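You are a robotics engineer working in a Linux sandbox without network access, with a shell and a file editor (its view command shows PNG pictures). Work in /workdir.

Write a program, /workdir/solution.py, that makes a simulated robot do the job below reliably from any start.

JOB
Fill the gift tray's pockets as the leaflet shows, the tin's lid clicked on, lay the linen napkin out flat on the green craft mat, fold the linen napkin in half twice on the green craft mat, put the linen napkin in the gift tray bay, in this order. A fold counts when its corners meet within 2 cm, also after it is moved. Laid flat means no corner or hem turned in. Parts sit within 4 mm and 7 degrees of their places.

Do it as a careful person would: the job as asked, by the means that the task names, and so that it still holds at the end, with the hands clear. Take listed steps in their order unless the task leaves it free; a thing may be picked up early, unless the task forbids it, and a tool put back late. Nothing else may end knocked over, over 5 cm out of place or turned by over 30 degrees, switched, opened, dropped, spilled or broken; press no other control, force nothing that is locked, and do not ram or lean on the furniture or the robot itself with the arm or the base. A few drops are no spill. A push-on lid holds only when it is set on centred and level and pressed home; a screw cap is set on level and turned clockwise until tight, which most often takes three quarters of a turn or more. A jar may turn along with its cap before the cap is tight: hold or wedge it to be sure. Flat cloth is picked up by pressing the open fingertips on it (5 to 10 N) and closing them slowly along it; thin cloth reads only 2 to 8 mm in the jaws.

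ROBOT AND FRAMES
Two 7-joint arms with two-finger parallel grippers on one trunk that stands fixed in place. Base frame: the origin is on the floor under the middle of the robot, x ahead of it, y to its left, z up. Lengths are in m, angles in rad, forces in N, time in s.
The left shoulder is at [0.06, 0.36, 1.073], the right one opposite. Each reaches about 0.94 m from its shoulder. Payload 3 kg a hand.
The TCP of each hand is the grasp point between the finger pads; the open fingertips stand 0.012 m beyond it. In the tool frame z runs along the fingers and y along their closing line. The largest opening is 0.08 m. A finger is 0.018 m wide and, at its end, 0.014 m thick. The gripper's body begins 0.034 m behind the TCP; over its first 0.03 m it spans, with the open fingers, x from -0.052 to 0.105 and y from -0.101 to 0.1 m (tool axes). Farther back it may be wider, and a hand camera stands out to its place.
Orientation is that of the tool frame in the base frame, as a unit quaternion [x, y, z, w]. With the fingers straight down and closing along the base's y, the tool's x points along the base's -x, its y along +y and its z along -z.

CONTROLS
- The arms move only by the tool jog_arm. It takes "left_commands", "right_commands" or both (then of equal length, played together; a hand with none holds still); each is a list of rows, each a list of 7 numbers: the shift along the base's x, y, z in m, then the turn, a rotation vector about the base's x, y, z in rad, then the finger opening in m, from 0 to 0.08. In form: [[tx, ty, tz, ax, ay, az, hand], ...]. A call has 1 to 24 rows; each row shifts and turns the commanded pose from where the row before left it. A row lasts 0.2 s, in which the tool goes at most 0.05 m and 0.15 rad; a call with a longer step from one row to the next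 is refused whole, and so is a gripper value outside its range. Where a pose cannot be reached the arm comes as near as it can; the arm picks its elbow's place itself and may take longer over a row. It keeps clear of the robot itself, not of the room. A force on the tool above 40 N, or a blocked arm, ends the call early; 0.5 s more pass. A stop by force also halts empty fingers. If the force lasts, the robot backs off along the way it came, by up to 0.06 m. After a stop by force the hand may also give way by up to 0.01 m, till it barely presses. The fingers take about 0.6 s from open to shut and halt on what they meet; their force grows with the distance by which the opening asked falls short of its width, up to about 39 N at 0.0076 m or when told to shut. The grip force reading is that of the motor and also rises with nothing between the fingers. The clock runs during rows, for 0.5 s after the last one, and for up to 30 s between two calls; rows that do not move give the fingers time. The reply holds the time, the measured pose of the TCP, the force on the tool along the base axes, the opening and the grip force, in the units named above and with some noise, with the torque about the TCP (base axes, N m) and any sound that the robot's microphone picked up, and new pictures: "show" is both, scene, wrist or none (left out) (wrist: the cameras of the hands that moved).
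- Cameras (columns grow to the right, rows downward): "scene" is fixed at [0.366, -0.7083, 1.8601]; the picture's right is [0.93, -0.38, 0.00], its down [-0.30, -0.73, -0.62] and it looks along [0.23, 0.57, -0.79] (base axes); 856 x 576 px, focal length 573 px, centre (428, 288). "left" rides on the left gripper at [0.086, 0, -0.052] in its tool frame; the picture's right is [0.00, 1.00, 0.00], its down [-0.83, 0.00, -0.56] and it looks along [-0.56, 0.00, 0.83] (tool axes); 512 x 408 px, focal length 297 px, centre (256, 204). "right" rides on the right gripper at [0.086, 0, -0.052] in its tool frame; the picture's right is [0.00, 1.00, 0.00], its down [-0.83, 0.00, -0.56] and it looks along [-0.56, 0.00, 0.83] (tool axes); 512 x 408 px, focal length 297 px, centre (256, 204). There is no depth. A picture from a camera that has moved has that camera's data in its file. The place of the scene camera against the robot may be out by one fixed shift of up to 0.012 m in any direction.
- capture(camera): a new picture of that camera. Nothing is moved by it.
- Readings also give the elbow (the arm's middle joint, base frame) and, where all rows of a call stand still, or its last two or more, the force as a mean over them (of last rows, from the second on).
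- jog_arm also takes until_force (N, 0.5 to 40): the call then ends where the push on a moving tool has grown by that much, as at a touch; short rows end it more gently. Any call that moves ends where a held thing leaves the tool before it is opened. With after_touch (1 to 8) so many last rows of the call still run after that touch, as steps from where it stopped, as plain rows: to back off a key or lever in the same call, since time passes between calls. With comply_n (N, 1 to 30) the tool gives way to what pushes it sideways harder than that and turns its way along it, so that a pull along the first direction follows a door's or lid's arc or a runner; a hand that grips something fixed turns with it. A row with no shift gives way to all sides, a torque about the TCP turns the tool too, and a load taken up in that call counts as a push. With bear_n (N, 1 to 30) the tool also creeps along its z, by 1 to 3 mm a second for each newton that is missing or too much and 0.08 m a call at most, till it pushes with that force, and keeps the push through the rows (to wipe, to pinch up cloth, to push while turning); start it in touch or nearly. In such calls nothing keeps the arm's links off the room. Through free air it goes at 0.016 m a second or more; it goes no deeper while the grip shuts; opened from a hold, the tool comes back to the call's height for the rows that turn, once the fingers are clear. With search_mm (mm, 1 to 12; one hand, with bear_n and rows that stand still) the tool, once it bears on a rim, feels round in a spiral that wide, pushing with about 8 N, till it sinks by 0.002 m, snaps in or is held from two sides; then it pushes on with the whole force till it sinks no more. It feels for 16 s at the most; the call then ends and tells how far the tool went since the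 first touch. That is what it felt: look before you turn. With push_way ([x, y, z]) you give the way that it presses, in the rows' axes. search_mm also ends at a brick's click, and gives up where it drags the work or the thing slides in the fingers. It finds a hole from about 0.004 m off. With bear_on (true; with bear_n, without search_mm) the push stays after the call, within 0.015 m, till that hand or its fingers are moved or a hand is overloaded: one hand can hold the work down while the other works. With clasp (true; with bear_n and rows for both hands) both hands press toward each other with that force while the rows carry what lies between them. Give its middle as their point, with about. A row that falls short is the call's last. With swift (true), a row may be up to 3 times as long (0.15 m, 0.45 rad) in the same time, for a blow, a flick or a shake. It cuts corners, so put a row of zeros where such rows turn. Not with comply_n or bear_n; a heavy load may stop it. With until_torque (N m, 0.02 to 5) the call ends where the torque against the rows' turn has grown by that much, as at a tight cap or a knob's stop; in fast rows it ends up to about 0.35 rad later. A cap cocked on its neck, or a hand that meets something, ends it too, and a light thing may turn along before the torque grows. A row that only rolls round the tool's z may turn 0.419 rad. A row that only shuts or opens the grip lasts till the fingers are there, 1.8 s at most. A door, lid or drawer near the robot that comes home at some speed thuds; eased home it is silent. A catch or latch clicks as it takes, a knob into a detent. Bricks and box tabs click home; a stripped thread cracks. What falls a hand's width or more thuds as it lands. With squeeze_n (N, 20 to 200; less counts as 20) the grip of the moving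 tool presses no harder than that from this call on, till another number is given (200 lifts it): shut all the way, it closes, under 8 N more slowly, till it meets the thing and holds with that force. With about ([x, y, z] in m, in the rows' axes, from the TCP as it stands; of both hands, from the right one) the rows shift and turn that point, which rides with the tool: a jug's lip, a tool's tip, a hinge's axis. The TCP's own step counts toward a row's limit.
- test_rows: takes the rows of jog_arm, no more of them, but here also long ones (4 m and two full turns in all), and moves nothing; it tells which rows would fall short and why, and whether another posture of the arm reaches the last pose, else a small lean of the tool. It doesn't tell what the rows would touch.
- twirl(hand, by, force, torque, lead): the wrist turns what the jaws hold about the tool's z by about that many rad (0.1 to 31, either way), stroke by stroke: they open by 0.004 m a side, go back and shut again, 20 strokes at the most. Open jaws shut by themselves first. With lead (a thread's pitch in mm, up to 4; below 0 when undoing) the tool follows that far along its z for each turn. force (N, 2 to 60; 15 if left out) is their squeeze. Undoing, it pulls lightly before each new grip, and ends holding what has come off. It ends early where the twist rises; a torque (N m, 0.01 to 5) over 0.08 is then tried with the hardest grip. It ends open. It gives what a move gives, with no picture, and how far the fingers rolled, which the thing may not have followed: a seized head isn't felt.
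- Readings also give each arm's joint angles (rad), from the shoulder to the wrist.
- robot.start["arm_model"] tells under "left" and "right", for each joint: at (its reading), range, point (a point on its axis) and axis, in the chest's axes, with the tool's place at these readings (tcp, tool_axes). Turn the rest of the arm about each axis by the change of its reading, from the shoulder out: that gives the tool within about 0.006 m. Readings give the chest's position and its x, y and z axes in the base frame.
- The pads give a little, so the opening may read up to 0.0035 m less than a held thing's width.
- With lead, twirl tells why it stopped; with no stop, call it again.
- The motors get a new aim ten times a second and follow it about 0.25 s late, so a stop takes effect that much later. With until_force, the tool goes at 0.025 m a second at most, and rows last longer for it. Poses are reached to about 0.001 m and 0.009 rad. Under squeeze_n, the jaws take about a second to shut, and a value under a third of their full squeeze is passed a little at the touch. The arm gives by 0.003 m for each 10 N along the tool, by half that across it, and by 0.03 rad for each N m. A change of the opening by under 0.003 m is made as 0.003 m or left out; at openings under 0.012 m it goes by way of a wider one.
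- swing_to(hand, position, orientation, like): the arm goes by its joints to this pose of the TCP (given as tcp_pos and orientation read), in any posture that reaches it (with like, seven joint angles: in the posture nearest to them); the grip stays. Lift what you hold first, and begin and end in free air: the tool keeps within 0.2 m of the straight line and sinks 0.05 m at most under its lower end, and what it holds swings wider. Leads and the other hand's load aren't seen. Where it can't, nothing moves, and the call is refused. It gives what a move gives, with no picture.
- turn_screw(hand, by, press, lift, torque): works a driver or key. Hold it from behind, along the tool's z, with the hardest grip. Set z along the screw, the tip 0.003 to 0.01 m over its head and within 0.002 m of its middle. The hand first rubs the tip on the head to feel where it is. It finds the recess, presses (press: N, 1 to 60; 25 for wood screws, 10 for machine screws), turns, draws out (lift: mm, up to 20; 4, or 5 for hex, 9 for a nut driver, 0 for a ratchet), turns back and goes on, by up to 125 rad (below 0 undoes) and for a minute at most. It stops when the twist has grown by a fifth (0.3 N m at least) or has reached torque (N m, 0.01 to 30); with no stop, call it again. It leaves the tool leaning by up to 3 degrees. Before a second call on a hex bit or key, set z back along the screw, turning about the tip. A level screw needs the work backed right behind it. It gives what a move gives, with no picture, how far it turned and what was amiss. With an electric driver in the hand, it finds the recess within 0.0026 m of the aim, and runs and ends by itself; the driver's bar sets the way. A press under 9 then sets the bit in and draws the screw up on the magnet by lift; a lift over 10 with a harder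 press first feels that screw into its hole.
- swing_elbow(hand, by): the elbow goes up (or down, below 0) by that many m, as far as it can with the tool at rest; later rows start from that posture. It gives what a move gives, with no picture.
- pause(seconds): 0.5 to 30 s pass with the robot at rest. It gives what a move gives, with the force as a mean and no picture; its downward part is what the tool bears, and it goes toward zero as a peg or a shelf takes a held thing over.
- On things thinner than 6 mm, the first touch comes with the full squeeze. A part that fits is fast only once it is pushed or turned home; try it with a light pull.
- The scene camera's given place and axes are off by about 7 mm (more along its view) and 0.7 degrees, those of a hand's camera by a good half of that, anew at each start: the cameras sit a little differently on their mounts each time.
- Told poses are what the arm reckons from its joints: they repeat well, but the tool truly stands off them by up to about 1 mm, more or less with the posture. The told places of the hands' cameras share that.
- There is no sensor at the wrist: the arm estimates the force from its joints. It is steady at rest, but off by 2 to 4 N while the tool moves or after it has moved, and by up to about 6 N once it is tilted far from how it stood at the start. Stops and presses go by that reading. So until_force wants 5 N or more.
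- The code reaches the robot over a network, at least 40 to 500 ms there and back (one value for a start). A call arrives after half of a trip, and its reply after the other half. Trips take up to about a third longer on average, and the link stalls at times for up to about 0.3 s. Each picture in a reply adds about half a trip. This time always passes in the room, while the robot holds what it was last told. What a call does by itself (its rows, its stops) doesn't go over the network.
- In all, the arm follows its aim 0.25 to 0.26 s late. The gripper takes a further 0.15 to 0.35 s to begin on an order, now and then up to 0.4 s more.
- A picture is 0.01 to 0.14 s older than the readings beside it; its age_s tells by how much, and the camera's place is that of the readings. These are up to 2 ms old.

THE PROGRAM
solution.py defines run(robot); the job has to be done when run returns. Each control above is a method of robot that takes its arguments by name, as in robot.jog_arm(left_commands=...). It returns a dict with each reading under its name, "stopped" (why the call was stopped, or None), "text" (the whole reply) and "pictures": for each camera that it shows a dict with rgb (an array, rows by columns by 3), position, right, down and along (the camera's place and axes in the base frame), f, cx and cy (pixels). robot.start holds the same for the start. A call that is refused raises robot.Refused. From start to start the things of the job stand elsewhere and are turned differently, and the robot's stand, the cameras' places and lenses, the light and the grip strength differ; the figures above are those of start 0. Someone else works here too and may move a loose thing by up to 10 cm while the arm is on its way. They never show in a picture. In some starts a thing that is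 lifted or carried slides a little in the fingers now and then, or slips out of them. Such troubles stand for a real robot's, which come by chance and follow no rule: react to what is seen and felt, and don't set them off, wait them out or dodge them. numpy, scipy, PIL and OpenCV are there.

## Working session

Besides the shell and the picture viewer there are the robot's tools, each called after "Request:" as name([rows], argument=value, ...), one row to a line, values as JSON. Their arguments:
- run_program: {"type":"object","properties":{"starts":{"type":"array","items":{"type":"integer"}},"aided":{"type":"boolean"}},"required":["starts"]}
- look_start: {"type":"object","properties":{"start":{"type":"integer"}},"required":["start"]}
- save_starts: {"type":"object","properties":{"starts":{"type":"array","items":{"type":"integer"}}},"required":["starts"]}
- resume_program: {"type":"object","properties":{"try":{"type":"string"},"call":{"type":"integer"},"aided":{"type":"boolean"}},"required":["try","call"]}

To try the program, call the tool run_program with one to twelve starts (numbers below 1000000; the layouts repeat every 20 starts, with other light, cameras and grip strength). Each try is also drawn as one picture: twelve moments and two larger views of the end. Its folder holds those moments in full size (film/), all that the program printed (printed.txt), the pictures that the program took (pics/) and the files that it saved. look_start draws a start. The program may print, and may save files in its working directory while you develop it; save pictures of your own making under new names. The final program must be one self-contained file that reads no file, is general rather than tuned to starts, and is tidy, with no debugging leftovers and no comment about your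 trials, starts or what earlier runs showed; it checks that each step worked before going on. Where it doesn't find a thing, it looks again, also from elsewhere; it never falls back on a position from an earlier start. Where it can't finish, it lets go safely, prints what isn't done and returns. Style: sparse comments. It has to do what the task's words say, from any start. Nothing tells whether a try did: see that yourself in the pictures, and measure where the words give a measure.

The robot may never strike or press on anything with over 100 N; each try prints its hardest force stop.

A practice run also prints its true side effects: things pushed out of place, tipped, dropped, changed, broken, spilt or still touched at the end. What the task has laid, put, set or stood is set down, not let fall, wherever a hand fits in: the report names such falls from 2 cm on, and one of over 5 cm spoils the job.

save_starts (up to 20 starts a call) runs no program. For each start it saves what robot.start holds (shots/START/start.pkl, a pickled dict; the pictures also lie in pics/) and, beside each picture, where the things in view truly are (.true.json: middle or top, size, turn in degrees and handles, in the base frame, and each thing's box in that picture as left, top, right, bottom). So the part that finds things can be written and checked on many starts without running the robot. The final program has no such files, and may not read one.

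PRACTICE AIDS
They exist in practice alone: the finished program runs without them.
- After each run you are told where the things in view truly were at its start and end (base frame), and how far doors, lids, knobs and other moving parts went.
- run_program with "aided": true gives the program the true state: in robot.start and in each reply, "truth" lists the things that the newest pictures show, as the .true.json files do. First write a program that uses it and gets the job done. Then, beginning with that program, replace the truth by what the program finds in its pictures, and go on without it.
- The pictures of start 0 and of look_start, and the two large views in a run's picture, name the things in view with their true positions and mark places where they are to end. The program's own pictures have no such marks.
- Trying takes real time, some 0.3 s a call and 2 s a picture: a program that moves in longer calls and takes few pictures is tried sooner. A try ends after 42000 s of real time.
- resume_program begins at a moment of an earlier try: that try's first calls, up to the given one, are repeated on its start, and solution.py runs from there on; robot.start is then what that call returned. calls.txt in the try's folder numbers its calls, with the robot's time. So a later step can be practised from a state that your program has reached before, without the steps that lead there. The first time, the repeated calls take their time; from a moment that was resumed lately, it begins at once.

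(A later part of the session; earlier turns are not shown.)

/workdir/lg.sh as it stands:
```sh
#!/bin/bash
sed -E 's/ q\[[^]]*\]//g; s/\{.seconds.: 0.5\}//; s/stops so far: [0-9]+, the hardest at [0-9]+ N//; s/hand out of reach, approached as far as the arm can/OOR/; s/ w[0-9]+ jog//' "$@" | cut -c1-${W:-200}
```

```bash
cd /workdir; tail -n 3 runs/049_start28/solution.py; tail -n 2 runs/050_start28/solution.py;  tail -n 2 runs/048_start28/solution.py; bash lg.sh runs/049_start28/log.txt | tail -60; tail -5 runs/049_start28/calls.txt | cut -c1-300
```

```text
@guarded
def run(robot):
    V.update(roll=25, steps=1); f4(robot, 28, depth=0.04, brush=[(-0.22, 0.175), (-0.19, 0.14), (-0.10, 0.08), (-0.04, 0.045), (0, 0.028)])
def run(robot):
    V.update(roll=30); f4(robot, 28, H=0.095, lean_r=12, y=0.066, z=0.044, turn=21, depth=0.04, brush=[(-0.22, 0.175), (-0.19, 0.14), (-0.10, 0.08), (-0.04, 0.045), (0, 0.028)])
def run(robot):
    f4(robot, 28, depth=0.04, brush=[(-0.27, 0.175), (-0.24, 0.14), (-0.15, 0.075), (-0.09, 0.03), (-0.05, 0.014), (0, 0.012)])
## o1b
1 pic left [[0.778, 0.288, 0.743], [0.771, 0.287, 0.743], [0.443, 0.296, 0.743], [0.443, 0.302, 0.745]] 0.51 0.755
SHAPE o1b [170, 336, 169, 333] skew 1 dent 3.3 blunt [1, 1, 2, 2] area 0.505 at [1, 57] open 0.51 true [6, 335, 0, 335] 0 z [1, 1, 1, 3] top 13
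## F2
2 t294.6  L [0.6122, 0.3492, 0.8324] F[-2.5, 2.6, 0.4] g0.075 0.0N
3 t299.2  R [0.6053, 0.1432, 0.794] F[-1.5, -1.2, 0.9] g0.0512 0.1N
4 t300.5  R [0.6055, 0.1436, 0.7718] F[-1.0, -0.9, 2.3] g0.0512 0.0N
5 t304.0 {'squeeze_n': 200} R [0.6052, 0.1443, 0.7582] F[-0.8, -1.1, 6.6] g0.0042 6.4N
6 t307.3  R [0.6055, 0.1639, 0.8428] F[0.5, -0.1, -0.8] g0.0042 6.3N
7 t309.9  L [0.609, 0.2781, 0.7842] F[-1.1, 0.7, 2.1] g0.075 0.0N
8 pic left [[0.752, 0.256, 0.743], [0.745, 0.256, 0.743], [0.467, 0.253, 0.743], [0.466, 0.258, 0.745]] 0.38 0.847
9 t313.4 {'squeeze_n': 200} L [0.6094, 0.278, 0.7845] F[-2.3, 3.2, 0.1] g0.0031 36.6N
10 pic left [[0.74, 0.263, 0.743], [0.734, 0.262, 0.743], [0.482, 0.262, 0.743], [0.483, 0.268, 0.745]] 0.35 0.847
11 t316.0  L [0.609, 0.2891, 0.8471] F[-4.0, 2.8, -0.8] g0.0031 37.0N R [0.6049, 0.1638, 0.8624] F[-0.8, -0.7, 0.8] g0.0042 5.7N
12 t319.3  L [0.7341, 0.2726, 0.9289] F[-1.4, 3.2, -0.6] g0.0031 36.8N R [0.7346, 0.1471, 0.9433] F[-2.0, -0.3, -0.4] g0.0042 5.5N
13 pic left [[0.743, 0.289, 0.773], [0.741, 0.284, 0.772], [0.727, 0.282, 0.766], [0.723, 0.29, 0.774]] 0.05 0.947
14 pic right [[0.743, 0.288, 0.773], [0.741, 0.284, 0.771], [0.727, 0.282, 0.766], [0.723, 0.29, 0.774]] 0.05 0.947
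15 t321.8  L [0.704, 0.2725, 0.8943] F[-3.3, 1.8, 2.2] g0.0031 37.0N R [0.7051, 0.1464, 0.9091] F[-0.5, -0.7, -0.9] g0.0042 6.1N
16 pic left [[0.731, 0.291, 0.743], [0.722, 0.287, 0.743], [0.719, 0.287, 0.743], [0.706, 0.293, 0.743]] 0.06 0.911
17 t324.1  L [0.6141, 0.2722, 0.8345] F[-2.2, 3.2, -0.5] g0.0031 36.9N R [0.6153, 0.1467, 0.8491] F[-0.6, -0.1, -0.1] g0.0042 5.8N
18 pic left [[0.722, 0.298, 0.743], [0.715, 0.289, 0.743], [0.717, 0.287, 0.743], [0.703, 0.292, 0.743]] 0.18 0.85
19 t326.4  L [0.554, 0.2725, 0.7994] F[-2.3, 0.5, 0.5] g0.0031 37.0N R [0.5542, 0.1476, 0.8131] F[0.0, -0.3, -0.6] g0.0042 6.1N
20 pic left [[0.685, 0.304, 0.743], [0.685, 0.295, 0.743], [0.688, 0.292, 0.743], [0.674, 0.297, 0.743]] 0.22 0.815
21 t328.2  L [0.5139, 0.2722, 0.7826] F[-1.3, -0.2, 2.9] g0.0031 36.9N R [0.514, 0.1471, 0.7959] F[0.4, 0.3, -0.1] g0.0042 5.8N
22 pic left [[0.652, 0.307, 0.743], [0.652, 0.298, 0.743], [0.655, 0.295, 0.743], [0.642, 0.299, 0.743]] 0.24 0.798
23 t330.5  L [0.5017, 0.273, 0.784] F[-0.4, 1.7, 1.7] g0.0302 0.0N R [0.503, 0.1473, 0.7986] F[0.0, -0.6, 0.4] g0.0302 0.1N
24 t332.8  L [0.4625, 0.273, 0.8839] F[-2.1, 1.2, 0.3] g0.0302 0.1N R [0.4629, 0.1465, 0.8984] F[0.0, 0.5, -0.3] g0.0302 0.0N
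25 t337.6  R [0.4, -0.45, 1.0197] F[-0.2, 1.2, 0.2] g0.0302 0.1N
26 t340.6 w331 swi {'hand': 'right', 'position': [0.4000000000000003, -0.4507999999999998, 1.02], 'orientation': [-0.14943813247359944, 0.9887710779360424, 9.62771529167128e-17, -3.024924061234558e-17
## o2
27 t343.7  L [0.6001, 0.2048, 0.9434] F[-1.9, 1.4, 0.0] g0.0798 0.1N
28 pic left [[0.651, 0.307, 0.743], [0.651, 0.298, 0.743], [0.654, 0.295, 0.743], [0.641, 0.3, 0.743]] 0.26 0.761
SHAPE o2 [173, 173, 170, 166] skew 1 dent 5.6 blunt [2, 1, 2, 1] area 0.260 at [58, 49] open 0.26 true [0, 14, 12, 12] 2 z [1, 1, 1, 1] top 19
GAPS o2 13 True [[2, 7, 0], [2, -2, 0], [5, -5, 0], [-8, 0, 0]] 19
162 332.8 s jog_arm
163 337.6 s jog_arm
164 340.6 s swing_to
165 343.7 s jog_arm
166 344.1 s capture
```

```bash
cd /workdir; for k in 24 26 28 33; do echo == $k; awk '/^## F1/{p=1; print last2; print last} /^## R/{p=0} /^## o0/{p=0} {if(p)print} /pic left/{last2=$0} /^SHAPE/{last=$0}' runs/039_start$k/log.txt | bash lg.sh | grep -v -E "swi|pic right" | cut -c1-170 | head -24; done
```

```text
== 24
132 pic left [[0.728, 0.017, 0.743], [0.391, 0.023, 0.744], [0.393, 0.356, 0.743], [0.728, 0.354, 0.747]] 1.0 0.747
SHAPE o [332, 334, 333, 333] skew 6 dent 2.9 blunt [1, 2, 1, 2] area 0.989 at [8, 1] open 1.0 true [333, 337, 337, 335] 4 z [2, 1, 5, 1] top 5
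## F1
133 t264.9  L [0.5618, 0.3799, 0.8131] F[-1.0, -0.2, -0.3] g0.051 0.1N
134 t268.1  R [0.5588, -0.0013, 0.814] F[-0.4, -0.1, -0.4] g0.0507 0.1N
135 t269.5  L [0.5615, 0.3392, 0.7717] F[-0.6, -1.7, 0.0] g0.051 0.1N R [0.559, 0.0389, 0.7728] F[0.8, -0.3, -0.3] g0.0507 0.2N
136 t272.9 {'squeeze_n': 200} L [0.5619, 0.3397, 0.7554] F[-2.8, 0.0, 7.5] g0.0021 25.3N R [0.5612, 0.039, 0.7553] F[0.6, -0.1, 4.7] g0.0026 2.6N
138 pic left [[0.709, 0.017, 0.743], [0.416, 0.021, 0.744], [0.417, 0.355, 0.743], [0.71, 0.355, 0.747]] 0.88 0.763
139 t275.2  L [0.5622, 0.3403, 0.7802] F[-2.3, 0.0, -0.8] g0.0021 25.0N R [0.5616, 0.0388, 0.7795] F[0.3, 0.4, -0.2] g0.0026 2.5N
140 t278.3  L [0.6444, 0.3554, 0.9251] F[-1.7, -1.9, -0.9] g0.0021 25.0N R [0.6452, 0.0528, 0.9249] F[0.7, 0.3, 0.3] g0.0026 2.7N
141 pic left [[0.644, 0.032, 0.76], [0.639, 0.037, 0.76], [0.638, 0.369, 0.761], [0.656, 0.368, 0.761]] 0.07 0.929
142 t282.3  L [0.4526, 0.3544, 0.7611] F[0.0, -0.6, 0.7] g0.0021 24.7N R [0.4523, 0.0532, 0.761] F[1.0, -0.5, -0.8] g0.0021 24.8N
143 pic left [[0.603, 0.032, 0.743], [0.601, 0.036, 0.743], [0.598, 0.371, 0.743], [0.604, 0.369, 0.747]] 0.5 0.765
144 t284.4  L [0.4409, 0.3551, 0.7635] F[0.7, -1.5, 1.5] g0.0302 0.1N R [0.4403, 0.054, 0.7636] F[-0.1, -0.1, 0.3] g0.0302 0.2N
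145 t286.3  L [0.4004, 0.3547, 0.8633] F[-3.5, -0.7, -0.8] g0.0302 0.1N R [0.3999, 0.0531, 0.8631] F[-0.8, 0.3, 0.0] g0.0302 0.1N
146 t289.7  R [0.3993, -0.4995, 1.0204] F[0.0, 0.1, -0.8] g0.0302 0.2N
## o1
147 t292.3  L [0.5181, 0.2025, 1.0443] F[-2.9, -1.1, -3.1] g0.0801 0.0N
148 pic left [[0.603, 0.033, 0.743], [0.601, 0.037, 0.743], [0.595, 0.372, 0.743], [0.601, 0.37, 0.747]] 0.5 0.756
SHAPE o1 [336, 167, 338, 168] skew -1 dent 2.9 blunt [1, 2, 3, 2] area 0.503 at [50, 10] open 0.5 true [339, 0, 337, 7] 2 z [1, 1, 5, 1] top 14
GAPS o1 7 True [[3, -170, -1], [1, -166, -1], [-5, 169, -1], [1, 167, 3]] 14
== 26
104 pic left [[0.689, 0.079, 0.743], [0.693, 0.415, 0.743], [0.358, 0.418, 0.747], [0.353, 0.084, 0.743]] 0.99 0.747
SHAPE o [336, 332, 335, 335] skew 5 dent 2.8 blunt [2, 1, 1, 4] area 0.998 at [6, 10] open 0.99 true [334, 336, 336, 335] -1 z [1, 1, 1, 5] top 5
## F1
105 t171.4  L [0.5211, 0.44, 0.8124] F[1.7, 1.2, 0.6] g0.051 0.1N
106 t175.2  R [0.5208, 0.0556, 0.8137] F[0.3, -0.4, 0.2] g0.0507 0.1N
107 t176.3  L [0.5219, 0.3997, 0.7717] F[1.0, 0.2, 0.2] g0.051 0.1N R [0.5206, 0.0953, 0.7722] F[0.3, -1.1, 0.6] g0.0507 0.1N
108 t179.5 {'squeeze_n': 200} L [0.5213, 0.4001, 0.7558] F[2.7, 1.3, 8.0] g0.0019 33.2N R [0.5208, 0.0966, 0.7555] F[1.1, -1.0, 2.5] g0.0022 6.7N
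110 pic left [[0.669, 0.079, 0.743], [0.67, 0.417, 0.743], [0.378, 0.418, 0.747], [0.375, 0.083, 0.743]] 0.87 0.76
111 t181.6  L [0.5207, 0.4007, 0.7803] F[2.1, 0.7, -0.6] g0.0019 33.0N R [0.5204, 0.0972, 0.7801] F[0.2, -0.8, -0.3] g0.0022 6.8N
112 t184.4  L [0.6366, 0.4041, 0.925] F[0.2, 0.6, 1.2] g0.0019 32.3N R [0.6371, 0.101, 0.9253] F[0.3, -0.8, -0.4] g0.0022 6.8N
113 pic left [[0.651, 0.084, 0.763], [0.646, 0.419, 0.76], [0.634, 0.421, 0.762], [0.63, 0.087, 0.76]] 0.09 0.929
114 t187.2  L [0.4459, 0.404, 0.762] F[2.0, 0.5, 1.5] g0.0019 33.1N R [0.446, 0.1002, 0.7612] F[1.4, 0.1, 0.1] g0.0022 6.9N
115 pic left [[0.597, 0.083, 0.744], [0.598, 0.42, 0.745], [0.59, 0.422, 0.743], [0.593, 0.087, 0.743]] 0.49 0.765
116 t188.7  L [0.434, 0.4041, 0.7635] F[2.3, 1.0, 0.9] g0.03 0.1N R [0.4336, 0.1004, 0.7628] F[2.3, 0.1, -0.8] g0.0303 0.2N
117 t191.1  L [0.3942, 0.404, 0.8629] F[1.0, 1.0, 1.5] g0.03 0.1N R [0.3938, 0.1001, 0.8626] F[0.6, -1.4, -1.3] g0.0303 0.0N
118 t194.4  R [0.3996, -0.4503, 1.0201] F[-0.3, 0.7, 0.0] g0.0303 0.0N
## o1
119 t197.7  L [0.511, 0.2514, 1.044] F[1.3, -1.2, 1.5] g0.08 0.0N
120 pic left [[0.597, 0.083, 0.744], [0.598, 0.42, 0.745], [0.59, 0.422, 0.743], [0.593, 0.087, 0.743]] 0.5 0.757
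SHAPE o1 [337, 169, 339, 166] skew -5 dent 3.4 blunt [3, 2, 4, 2] area 0.504 at [78, 11] open 0.5 true [335, 6, 337, 8] 6 z [1, 2, 3, 1] top 15
GAPS o1 8 True [[3, -170, 0], [4, 167, 1], [-4, 169, -1], [-1, -166, -1]] 15
411 pic left [[0.339, 0.081, 0.743], [0.349, 0.402, 0.743], [0.681, 0.407, 0.743], [0.673, 0.07, 0.744]] 0.98 0.755
SHAPE o [331, 326, 333, 333] skew -2 dent 6.8 blunt [4, 1, 1, 7] area 0.978 at [-3, 3] open 0.98 true [321, 334, 337, 332] -9 z [1, 2, 1, 1] top 13
## F1
== 28
117 pic left [[0.765, 0.07, 0.743], [0.428, 0.08, 0.743], [0.435, 0.411, 0.743], [0.771, 0.407, 0.744]] 0.98 0.746
SHAPE o [333, 327, 336, 331] skew -2 dent 6.2 blunt [5, 2, 2, 1] area 0.983 at [2, 0] open 0.98 true [331, 337, 337, 336] 1 z [1, 1, 2, 1] top 4
## F1
118 t246.0  L [0.6027, 0.4319, 0.8135] F[-1.8, -0.2, -0.2] g0.051 0.1N
119 t249.5  R [0.5985, 0.0483, 0.8133] F[-2.2, -0.1, -0.1] g0.0507 0.0N
120 t251.0  L [0.6026, 0.3913, 0.7722] F[-0.7, 2.4, 0.0] g0.051 0.0N R [0.599, 0.0879, 0.772] F[-1.6, 0.2, 0.0] g0.0507 0.2N
121 t254.4 {'squeeze_n': 200} L [0.6037, 0.3914, 0.7552] F[-1.4, 1.5, 6.7] g0.0025 3.5N R [0.5996, 0.089, 0.7556] F[-1.1, -0.2, 6.6] g0.0022 7.0N
123 pic left [[0.745, 0.069, 0.743], [0.451, 0.08, 0.743], [0.461, 0.414, 0.743], [0.752, 0.407, 0.744]] 0.87 0.759
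124 t257.6  L [0.6036, 0.3914, 0.7797] F[-1.0, 0.0, -0.1] g0.002 37.0N R [0.5995, 0.0891, 0.7804] F[-0.8, 0.8, 1.0] g0.0022 7.1N
125 t260.6  L [0.6923, 0.4061, 0.9256] F[-1.6, 2.2, -1.3] g0.002 37.3N R [0.6921, 0.1042, 0.9257] F[-1.6, 0.1, -0.9] g0.0022 6.6N
126 pic left [[0.694, 0.088, 0.76], [0.689, 0.096, 0.761], [0.689, 0.425, 0.762], [0.698, 0.423, 0.761]] 0.07 0.93
127 t264.3  L [0.5002, 0.4061, 0.7607] F[-0.8, 2.5, 2.1] g0.002 37.1N R [0.5012, 0.1038, 0.7612] F[-0.9, 0.5, 0.3] g0.0022 6.5N
128 pic left [[0.653, 0.087, 0.743], [0.651, 0.094, 0.743], [0.646, 0.425, 0.743], [0.653, 0.424, 0.745]] 0.49 0.765
129 t266.5  L [0.4885, 0.4064, 0.7631] F[-1.1, 1.9, -0.4] g0.03 0.0N R [0.4885, 0.1039, 0.7629] F[0.0, -1.1, 0.8] g0.0302 0.0N
130 t269.2  L [0.4496, 0.4068, 0.8629] F[-1.1, 3.0, -0.7] g0.03 0.1N R [0.4492, 0.1034, 0.8626] F[-1.7, 1.8, 0.3] g0.0302 0.1N
131 t272.7  R [0.3996, -0.4509, 1.0199] F[-1.6, 0.3, -1.4] g0.0302 0.1N
## o1
132 t275.7  L [0.5669, 0.254, 1.0436] F[-0.9, 4.2, -1.5] g0.0798 0.1N
133 pic left [[0.652, 0.088, 0.743], [0.65, 0.094, 0.743], [0.644, 0.425, 0.743], [0.65, 0.425, 0.745]] 0.5 0.756
SHAPE o1 [337, 166, 336, 167] skew -1 dent 4.1 blunt [1, 1, 2, 1] area 0.501 at [51, 11] open 0.5 true [337, 0, 337, 6] 0 z [1, 1, 3, 1] top 14
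GAPS o1 6 True [[3, -170, -1], [1, -164, -1], [-5, 167, -1], [1, 167, 1]] 14
252 pic left [[0.437, 0.409, 0.743], [0.433, 0.076, 0.743], [0.77, 0.067, 0.744], [0.773, 0.404, 0.743]] 1.0 0.747
SHAPE o [335, 332, 336, 334] skew 6 dent 2.8 blunt [3, 2, 3, 2] area 0.997 at [3, -2] open 1.0 true [333, 337, 337, 336] 5 z [1, 2, 1, 1] top 5
## F1
== 33
124 pic left [[0.666, 0.269, 0.743], [0.666, 0.605, 0.743], [0.333, 0.607, 0.743], [0.328, 0.273, 0.743]] 1.0 0.746
SHAPE o [331, 331, 336, 334] skew 1 dent 4.2 blunt [1, 3, 4, 1] area 0.988 at [1, -2] open 1.0 true [334, 338, 336, 333] 1 z [1, 1, 1, 1] top 4
## F1
125 t250.2  L [0.5001, 0.6299, 0.8138] F[-0.3, -1.4, -0.4] g0.0507 0.1N
126 t253.4  R [0.4979, 0.2523, 0.8133] F[-1.6, -0.4, -1.5] g0.0507 0.2N
127 t255.1  L [0.5002, 0.5899, 0.7712] F[-1.0, -1.1, -0.1] g0.0507 0.1N R [0.4993, 0.2925, 0.7712] F[-0.8, 0.5, -1.3] g0.0507 0.1N
128 t258.7 {'squeeze_n': 200} L [0.4994, 0.5901, 0.7558] F[0.7, -1.3, 3.9] g0.0024 7.3N R [0.4977, 0.2942, 0.7569] F[-1.8, 0.7, 3.6] g0.0024 6.5N
130 pic left [[0.645, 0.27, 0.743], [0.644, 0.607, 0.743], [0.353, 0.609, 0.743], [0.352, 0.273, 0.743]] 0.87 0.759
131 t261.5  L [0.4983, 0.5909, 0.7809] F[0.5, -0.4, -1.5] g0.0024 7.7N R [0.4971, 0.294, 0.7823] F[-0.6, 1.2, -0.5] g0.0024 6.2N
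132 t264.7  L [0.637, 0.6049, 0.9263] F[-0.4, -1.5, -0.7] g0.0024 7.5N R [0.6369, 0.3073, 0.9265] F[-1.3, 0.1, -0.3] g0.002 6.5N
133 pic left [[0.686, 0.294, 0.772], [0.642, 0.616, 0.761], [0.629, 0.62, 0.764], [0.672, 0.298, 0.769]] 0.07 0.933
134 t268.6  L [0.4456, 0.6045, 0.7604] F[-1.0, -0.8, 0.2] g0.0024 7.6N R [0.4451, 0.308, 0.761] F[-1.0, 0.7, -1.3] g0.002 6.4N
135 pic left [[0.599, 0.284, 0.744], [0.597, 0.621, 0.743], [0.59, 0.621, 0.743], [0.598, 0.29, 0.743]] 0.5 0.765
136 t270.9  L [0.4339, 0.6045, 0.7628] F[0.2, -0.8, -0.9] g0.0303 0.1N R [0.4332, 0.3079, 0.763] F[-0.9, 1.2, -1.1] g0.0303 0.1N
137 t273.5  L [0.3938, 0.6051, 0.8626] F[-0.1, -0.2, -1.2] g0.0303 0.1N R [0.3932, 0.308, 0.8633] F[-1.3, 1.1, -1.2] g0.0303 0.1N
138 t277.0  R [0.3998, -0.2491, 1.0198] F[-2.2, 2.0, -0.5] g0.0303 0.1N
## o1
139 t280.7  L [0.511, 0.4579, 1.0442] F[-0.2, -0.6, -0.7] g0.0799 0.1N
140 pic left [[0.598, 0.284, 0.744], [0.596, 0.621, 0.743], [0.59, 0.622, 0.743], [0.597, 0.29, 0.743]] 0.52 0.757
SHAPE o1 [336, 168, 336, 166] skew -1 dent 4.2 blunt [2, 2, 3, 1] area 0.499 at [97, 9] open 0.52 true [338, 0, 337, 6] 1 z [2, 2, 1, 1] top 15
GAPS o1 6 True [[3, -170, 1], [1, 167, 0], [-5, 168, 0], [2, -164, 0]] 15
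```

```bash
cd /workdir; for r in runs/*; do if grep -q "^## vial" $r/log.txt 2>/dev/null || grep -q "^## tin" $r/log.txt 2>/dev/null; then echo "$r: seated $(grep -c -E '^seated [a-z]+ 0' $r/log.txt) $(awk '/^## mat/{exit} /^TROUBLE/{printf "%s; ", substr($0,9,60)}' $r/log.txt)"; fi; done; grep -h -i -E "slip|slid in|left the tool|held thing" runs/*/log.txt | sed -E 's/.*(stopped[^\]]*)/\1/' | cut -c1-200 | sort | uniq -c | sort -rn | head -20
```

```text
runs/031_start7: seated 0 a move ended early: stopped in row 3 (right hand): the held ; a move ended early: stopped in row 3 (right hand): the held ; 
runs/032_start16: seated 0 the tin has moved; the tin has moved; the tin has moved; the tin has moved; the tin could not be put in its place; 
runs/032_start17: seated 0 the tin has moved; the tin has moved; the tin has moved; the tin has moved; the tin could not be put in its place; 
runs/032_start2: seated 0 the tin has moved; the tin has moved; the tin has moved; the tin has moved; the tin could not be put in its place; 
runs/032_start3: seated 2 the tin has moved; the lid has moved; the lid has moved; the lid has moved; the lid has moved; the lid could not be put in its place; 
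runs/032_start7: seated 2 a move ended early: stopped in row 9 (right hand): the held ; the cup has moved; the lid has moved; the lid has moved; the lid has moved; the lid has moved; the lid could not be put in its place; 
runs/032_start8: seated 1 the tin has moved; the tin has moved; the cup has moved; the cup has moved; the cup has moved; the cup has moved; the cup could not be put in its place; 
runs/033_start16: seated 5 
runs/033_start2: seated 5 
runs/033_start7: seated 6 
runs/033_start8: seated 5 
runs/036_start0: seated 5 
runs/036_start1: seated 2 the lid is not between the fingers; the tray was not found; 
runs/036_start11: seated 6 the tin has moved; the tin is not between the fingers; 
runs/036_start14: seated 5 
runs/036_start3: seated 5 the cup is not between the fingers; 
runs/036_start8: seated 4 
runs/038_start13: seated 5 the tin is not between the fingers; 
runs/038_start4: seated 5 the cup has moved; 
runs/038_start5: seated 5 
      7 stopped in row 3 (left hand): the held thing left the tool; the commanded pose is now the measured one
      3 stopped in row 8 (right hand): the held thing left the tool; the commanded pose is now the measured one
      3 stopped in row 3 (right hand): the held thing left the tool; the commanded pose is now the measured one
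      2 stopped in row 9 (right hand): the held thing left the tool; the commanded pose is now the measured one
      2 stopped in row 23 (left hand): the held thing left the tool; the commanded pose is now the measured one
      2 stopped in row 15 (left hand): the held thing left the tool; the commanded pose is now the measured one
      2 stopped in row 13 (right hand): the held thing left the tool; the commanded pose is now the measured one
      2 stopped in row 12 (left hand): the held thing left the tool; the commanded pose is now the measured one
      1 stopped in row 9 (left hand): the held thing left the tool; the commanded pose is now the measured one
      1 stopped in row 10 (left hand): the held thing left the tool; the commanded pose is now the measured one
```

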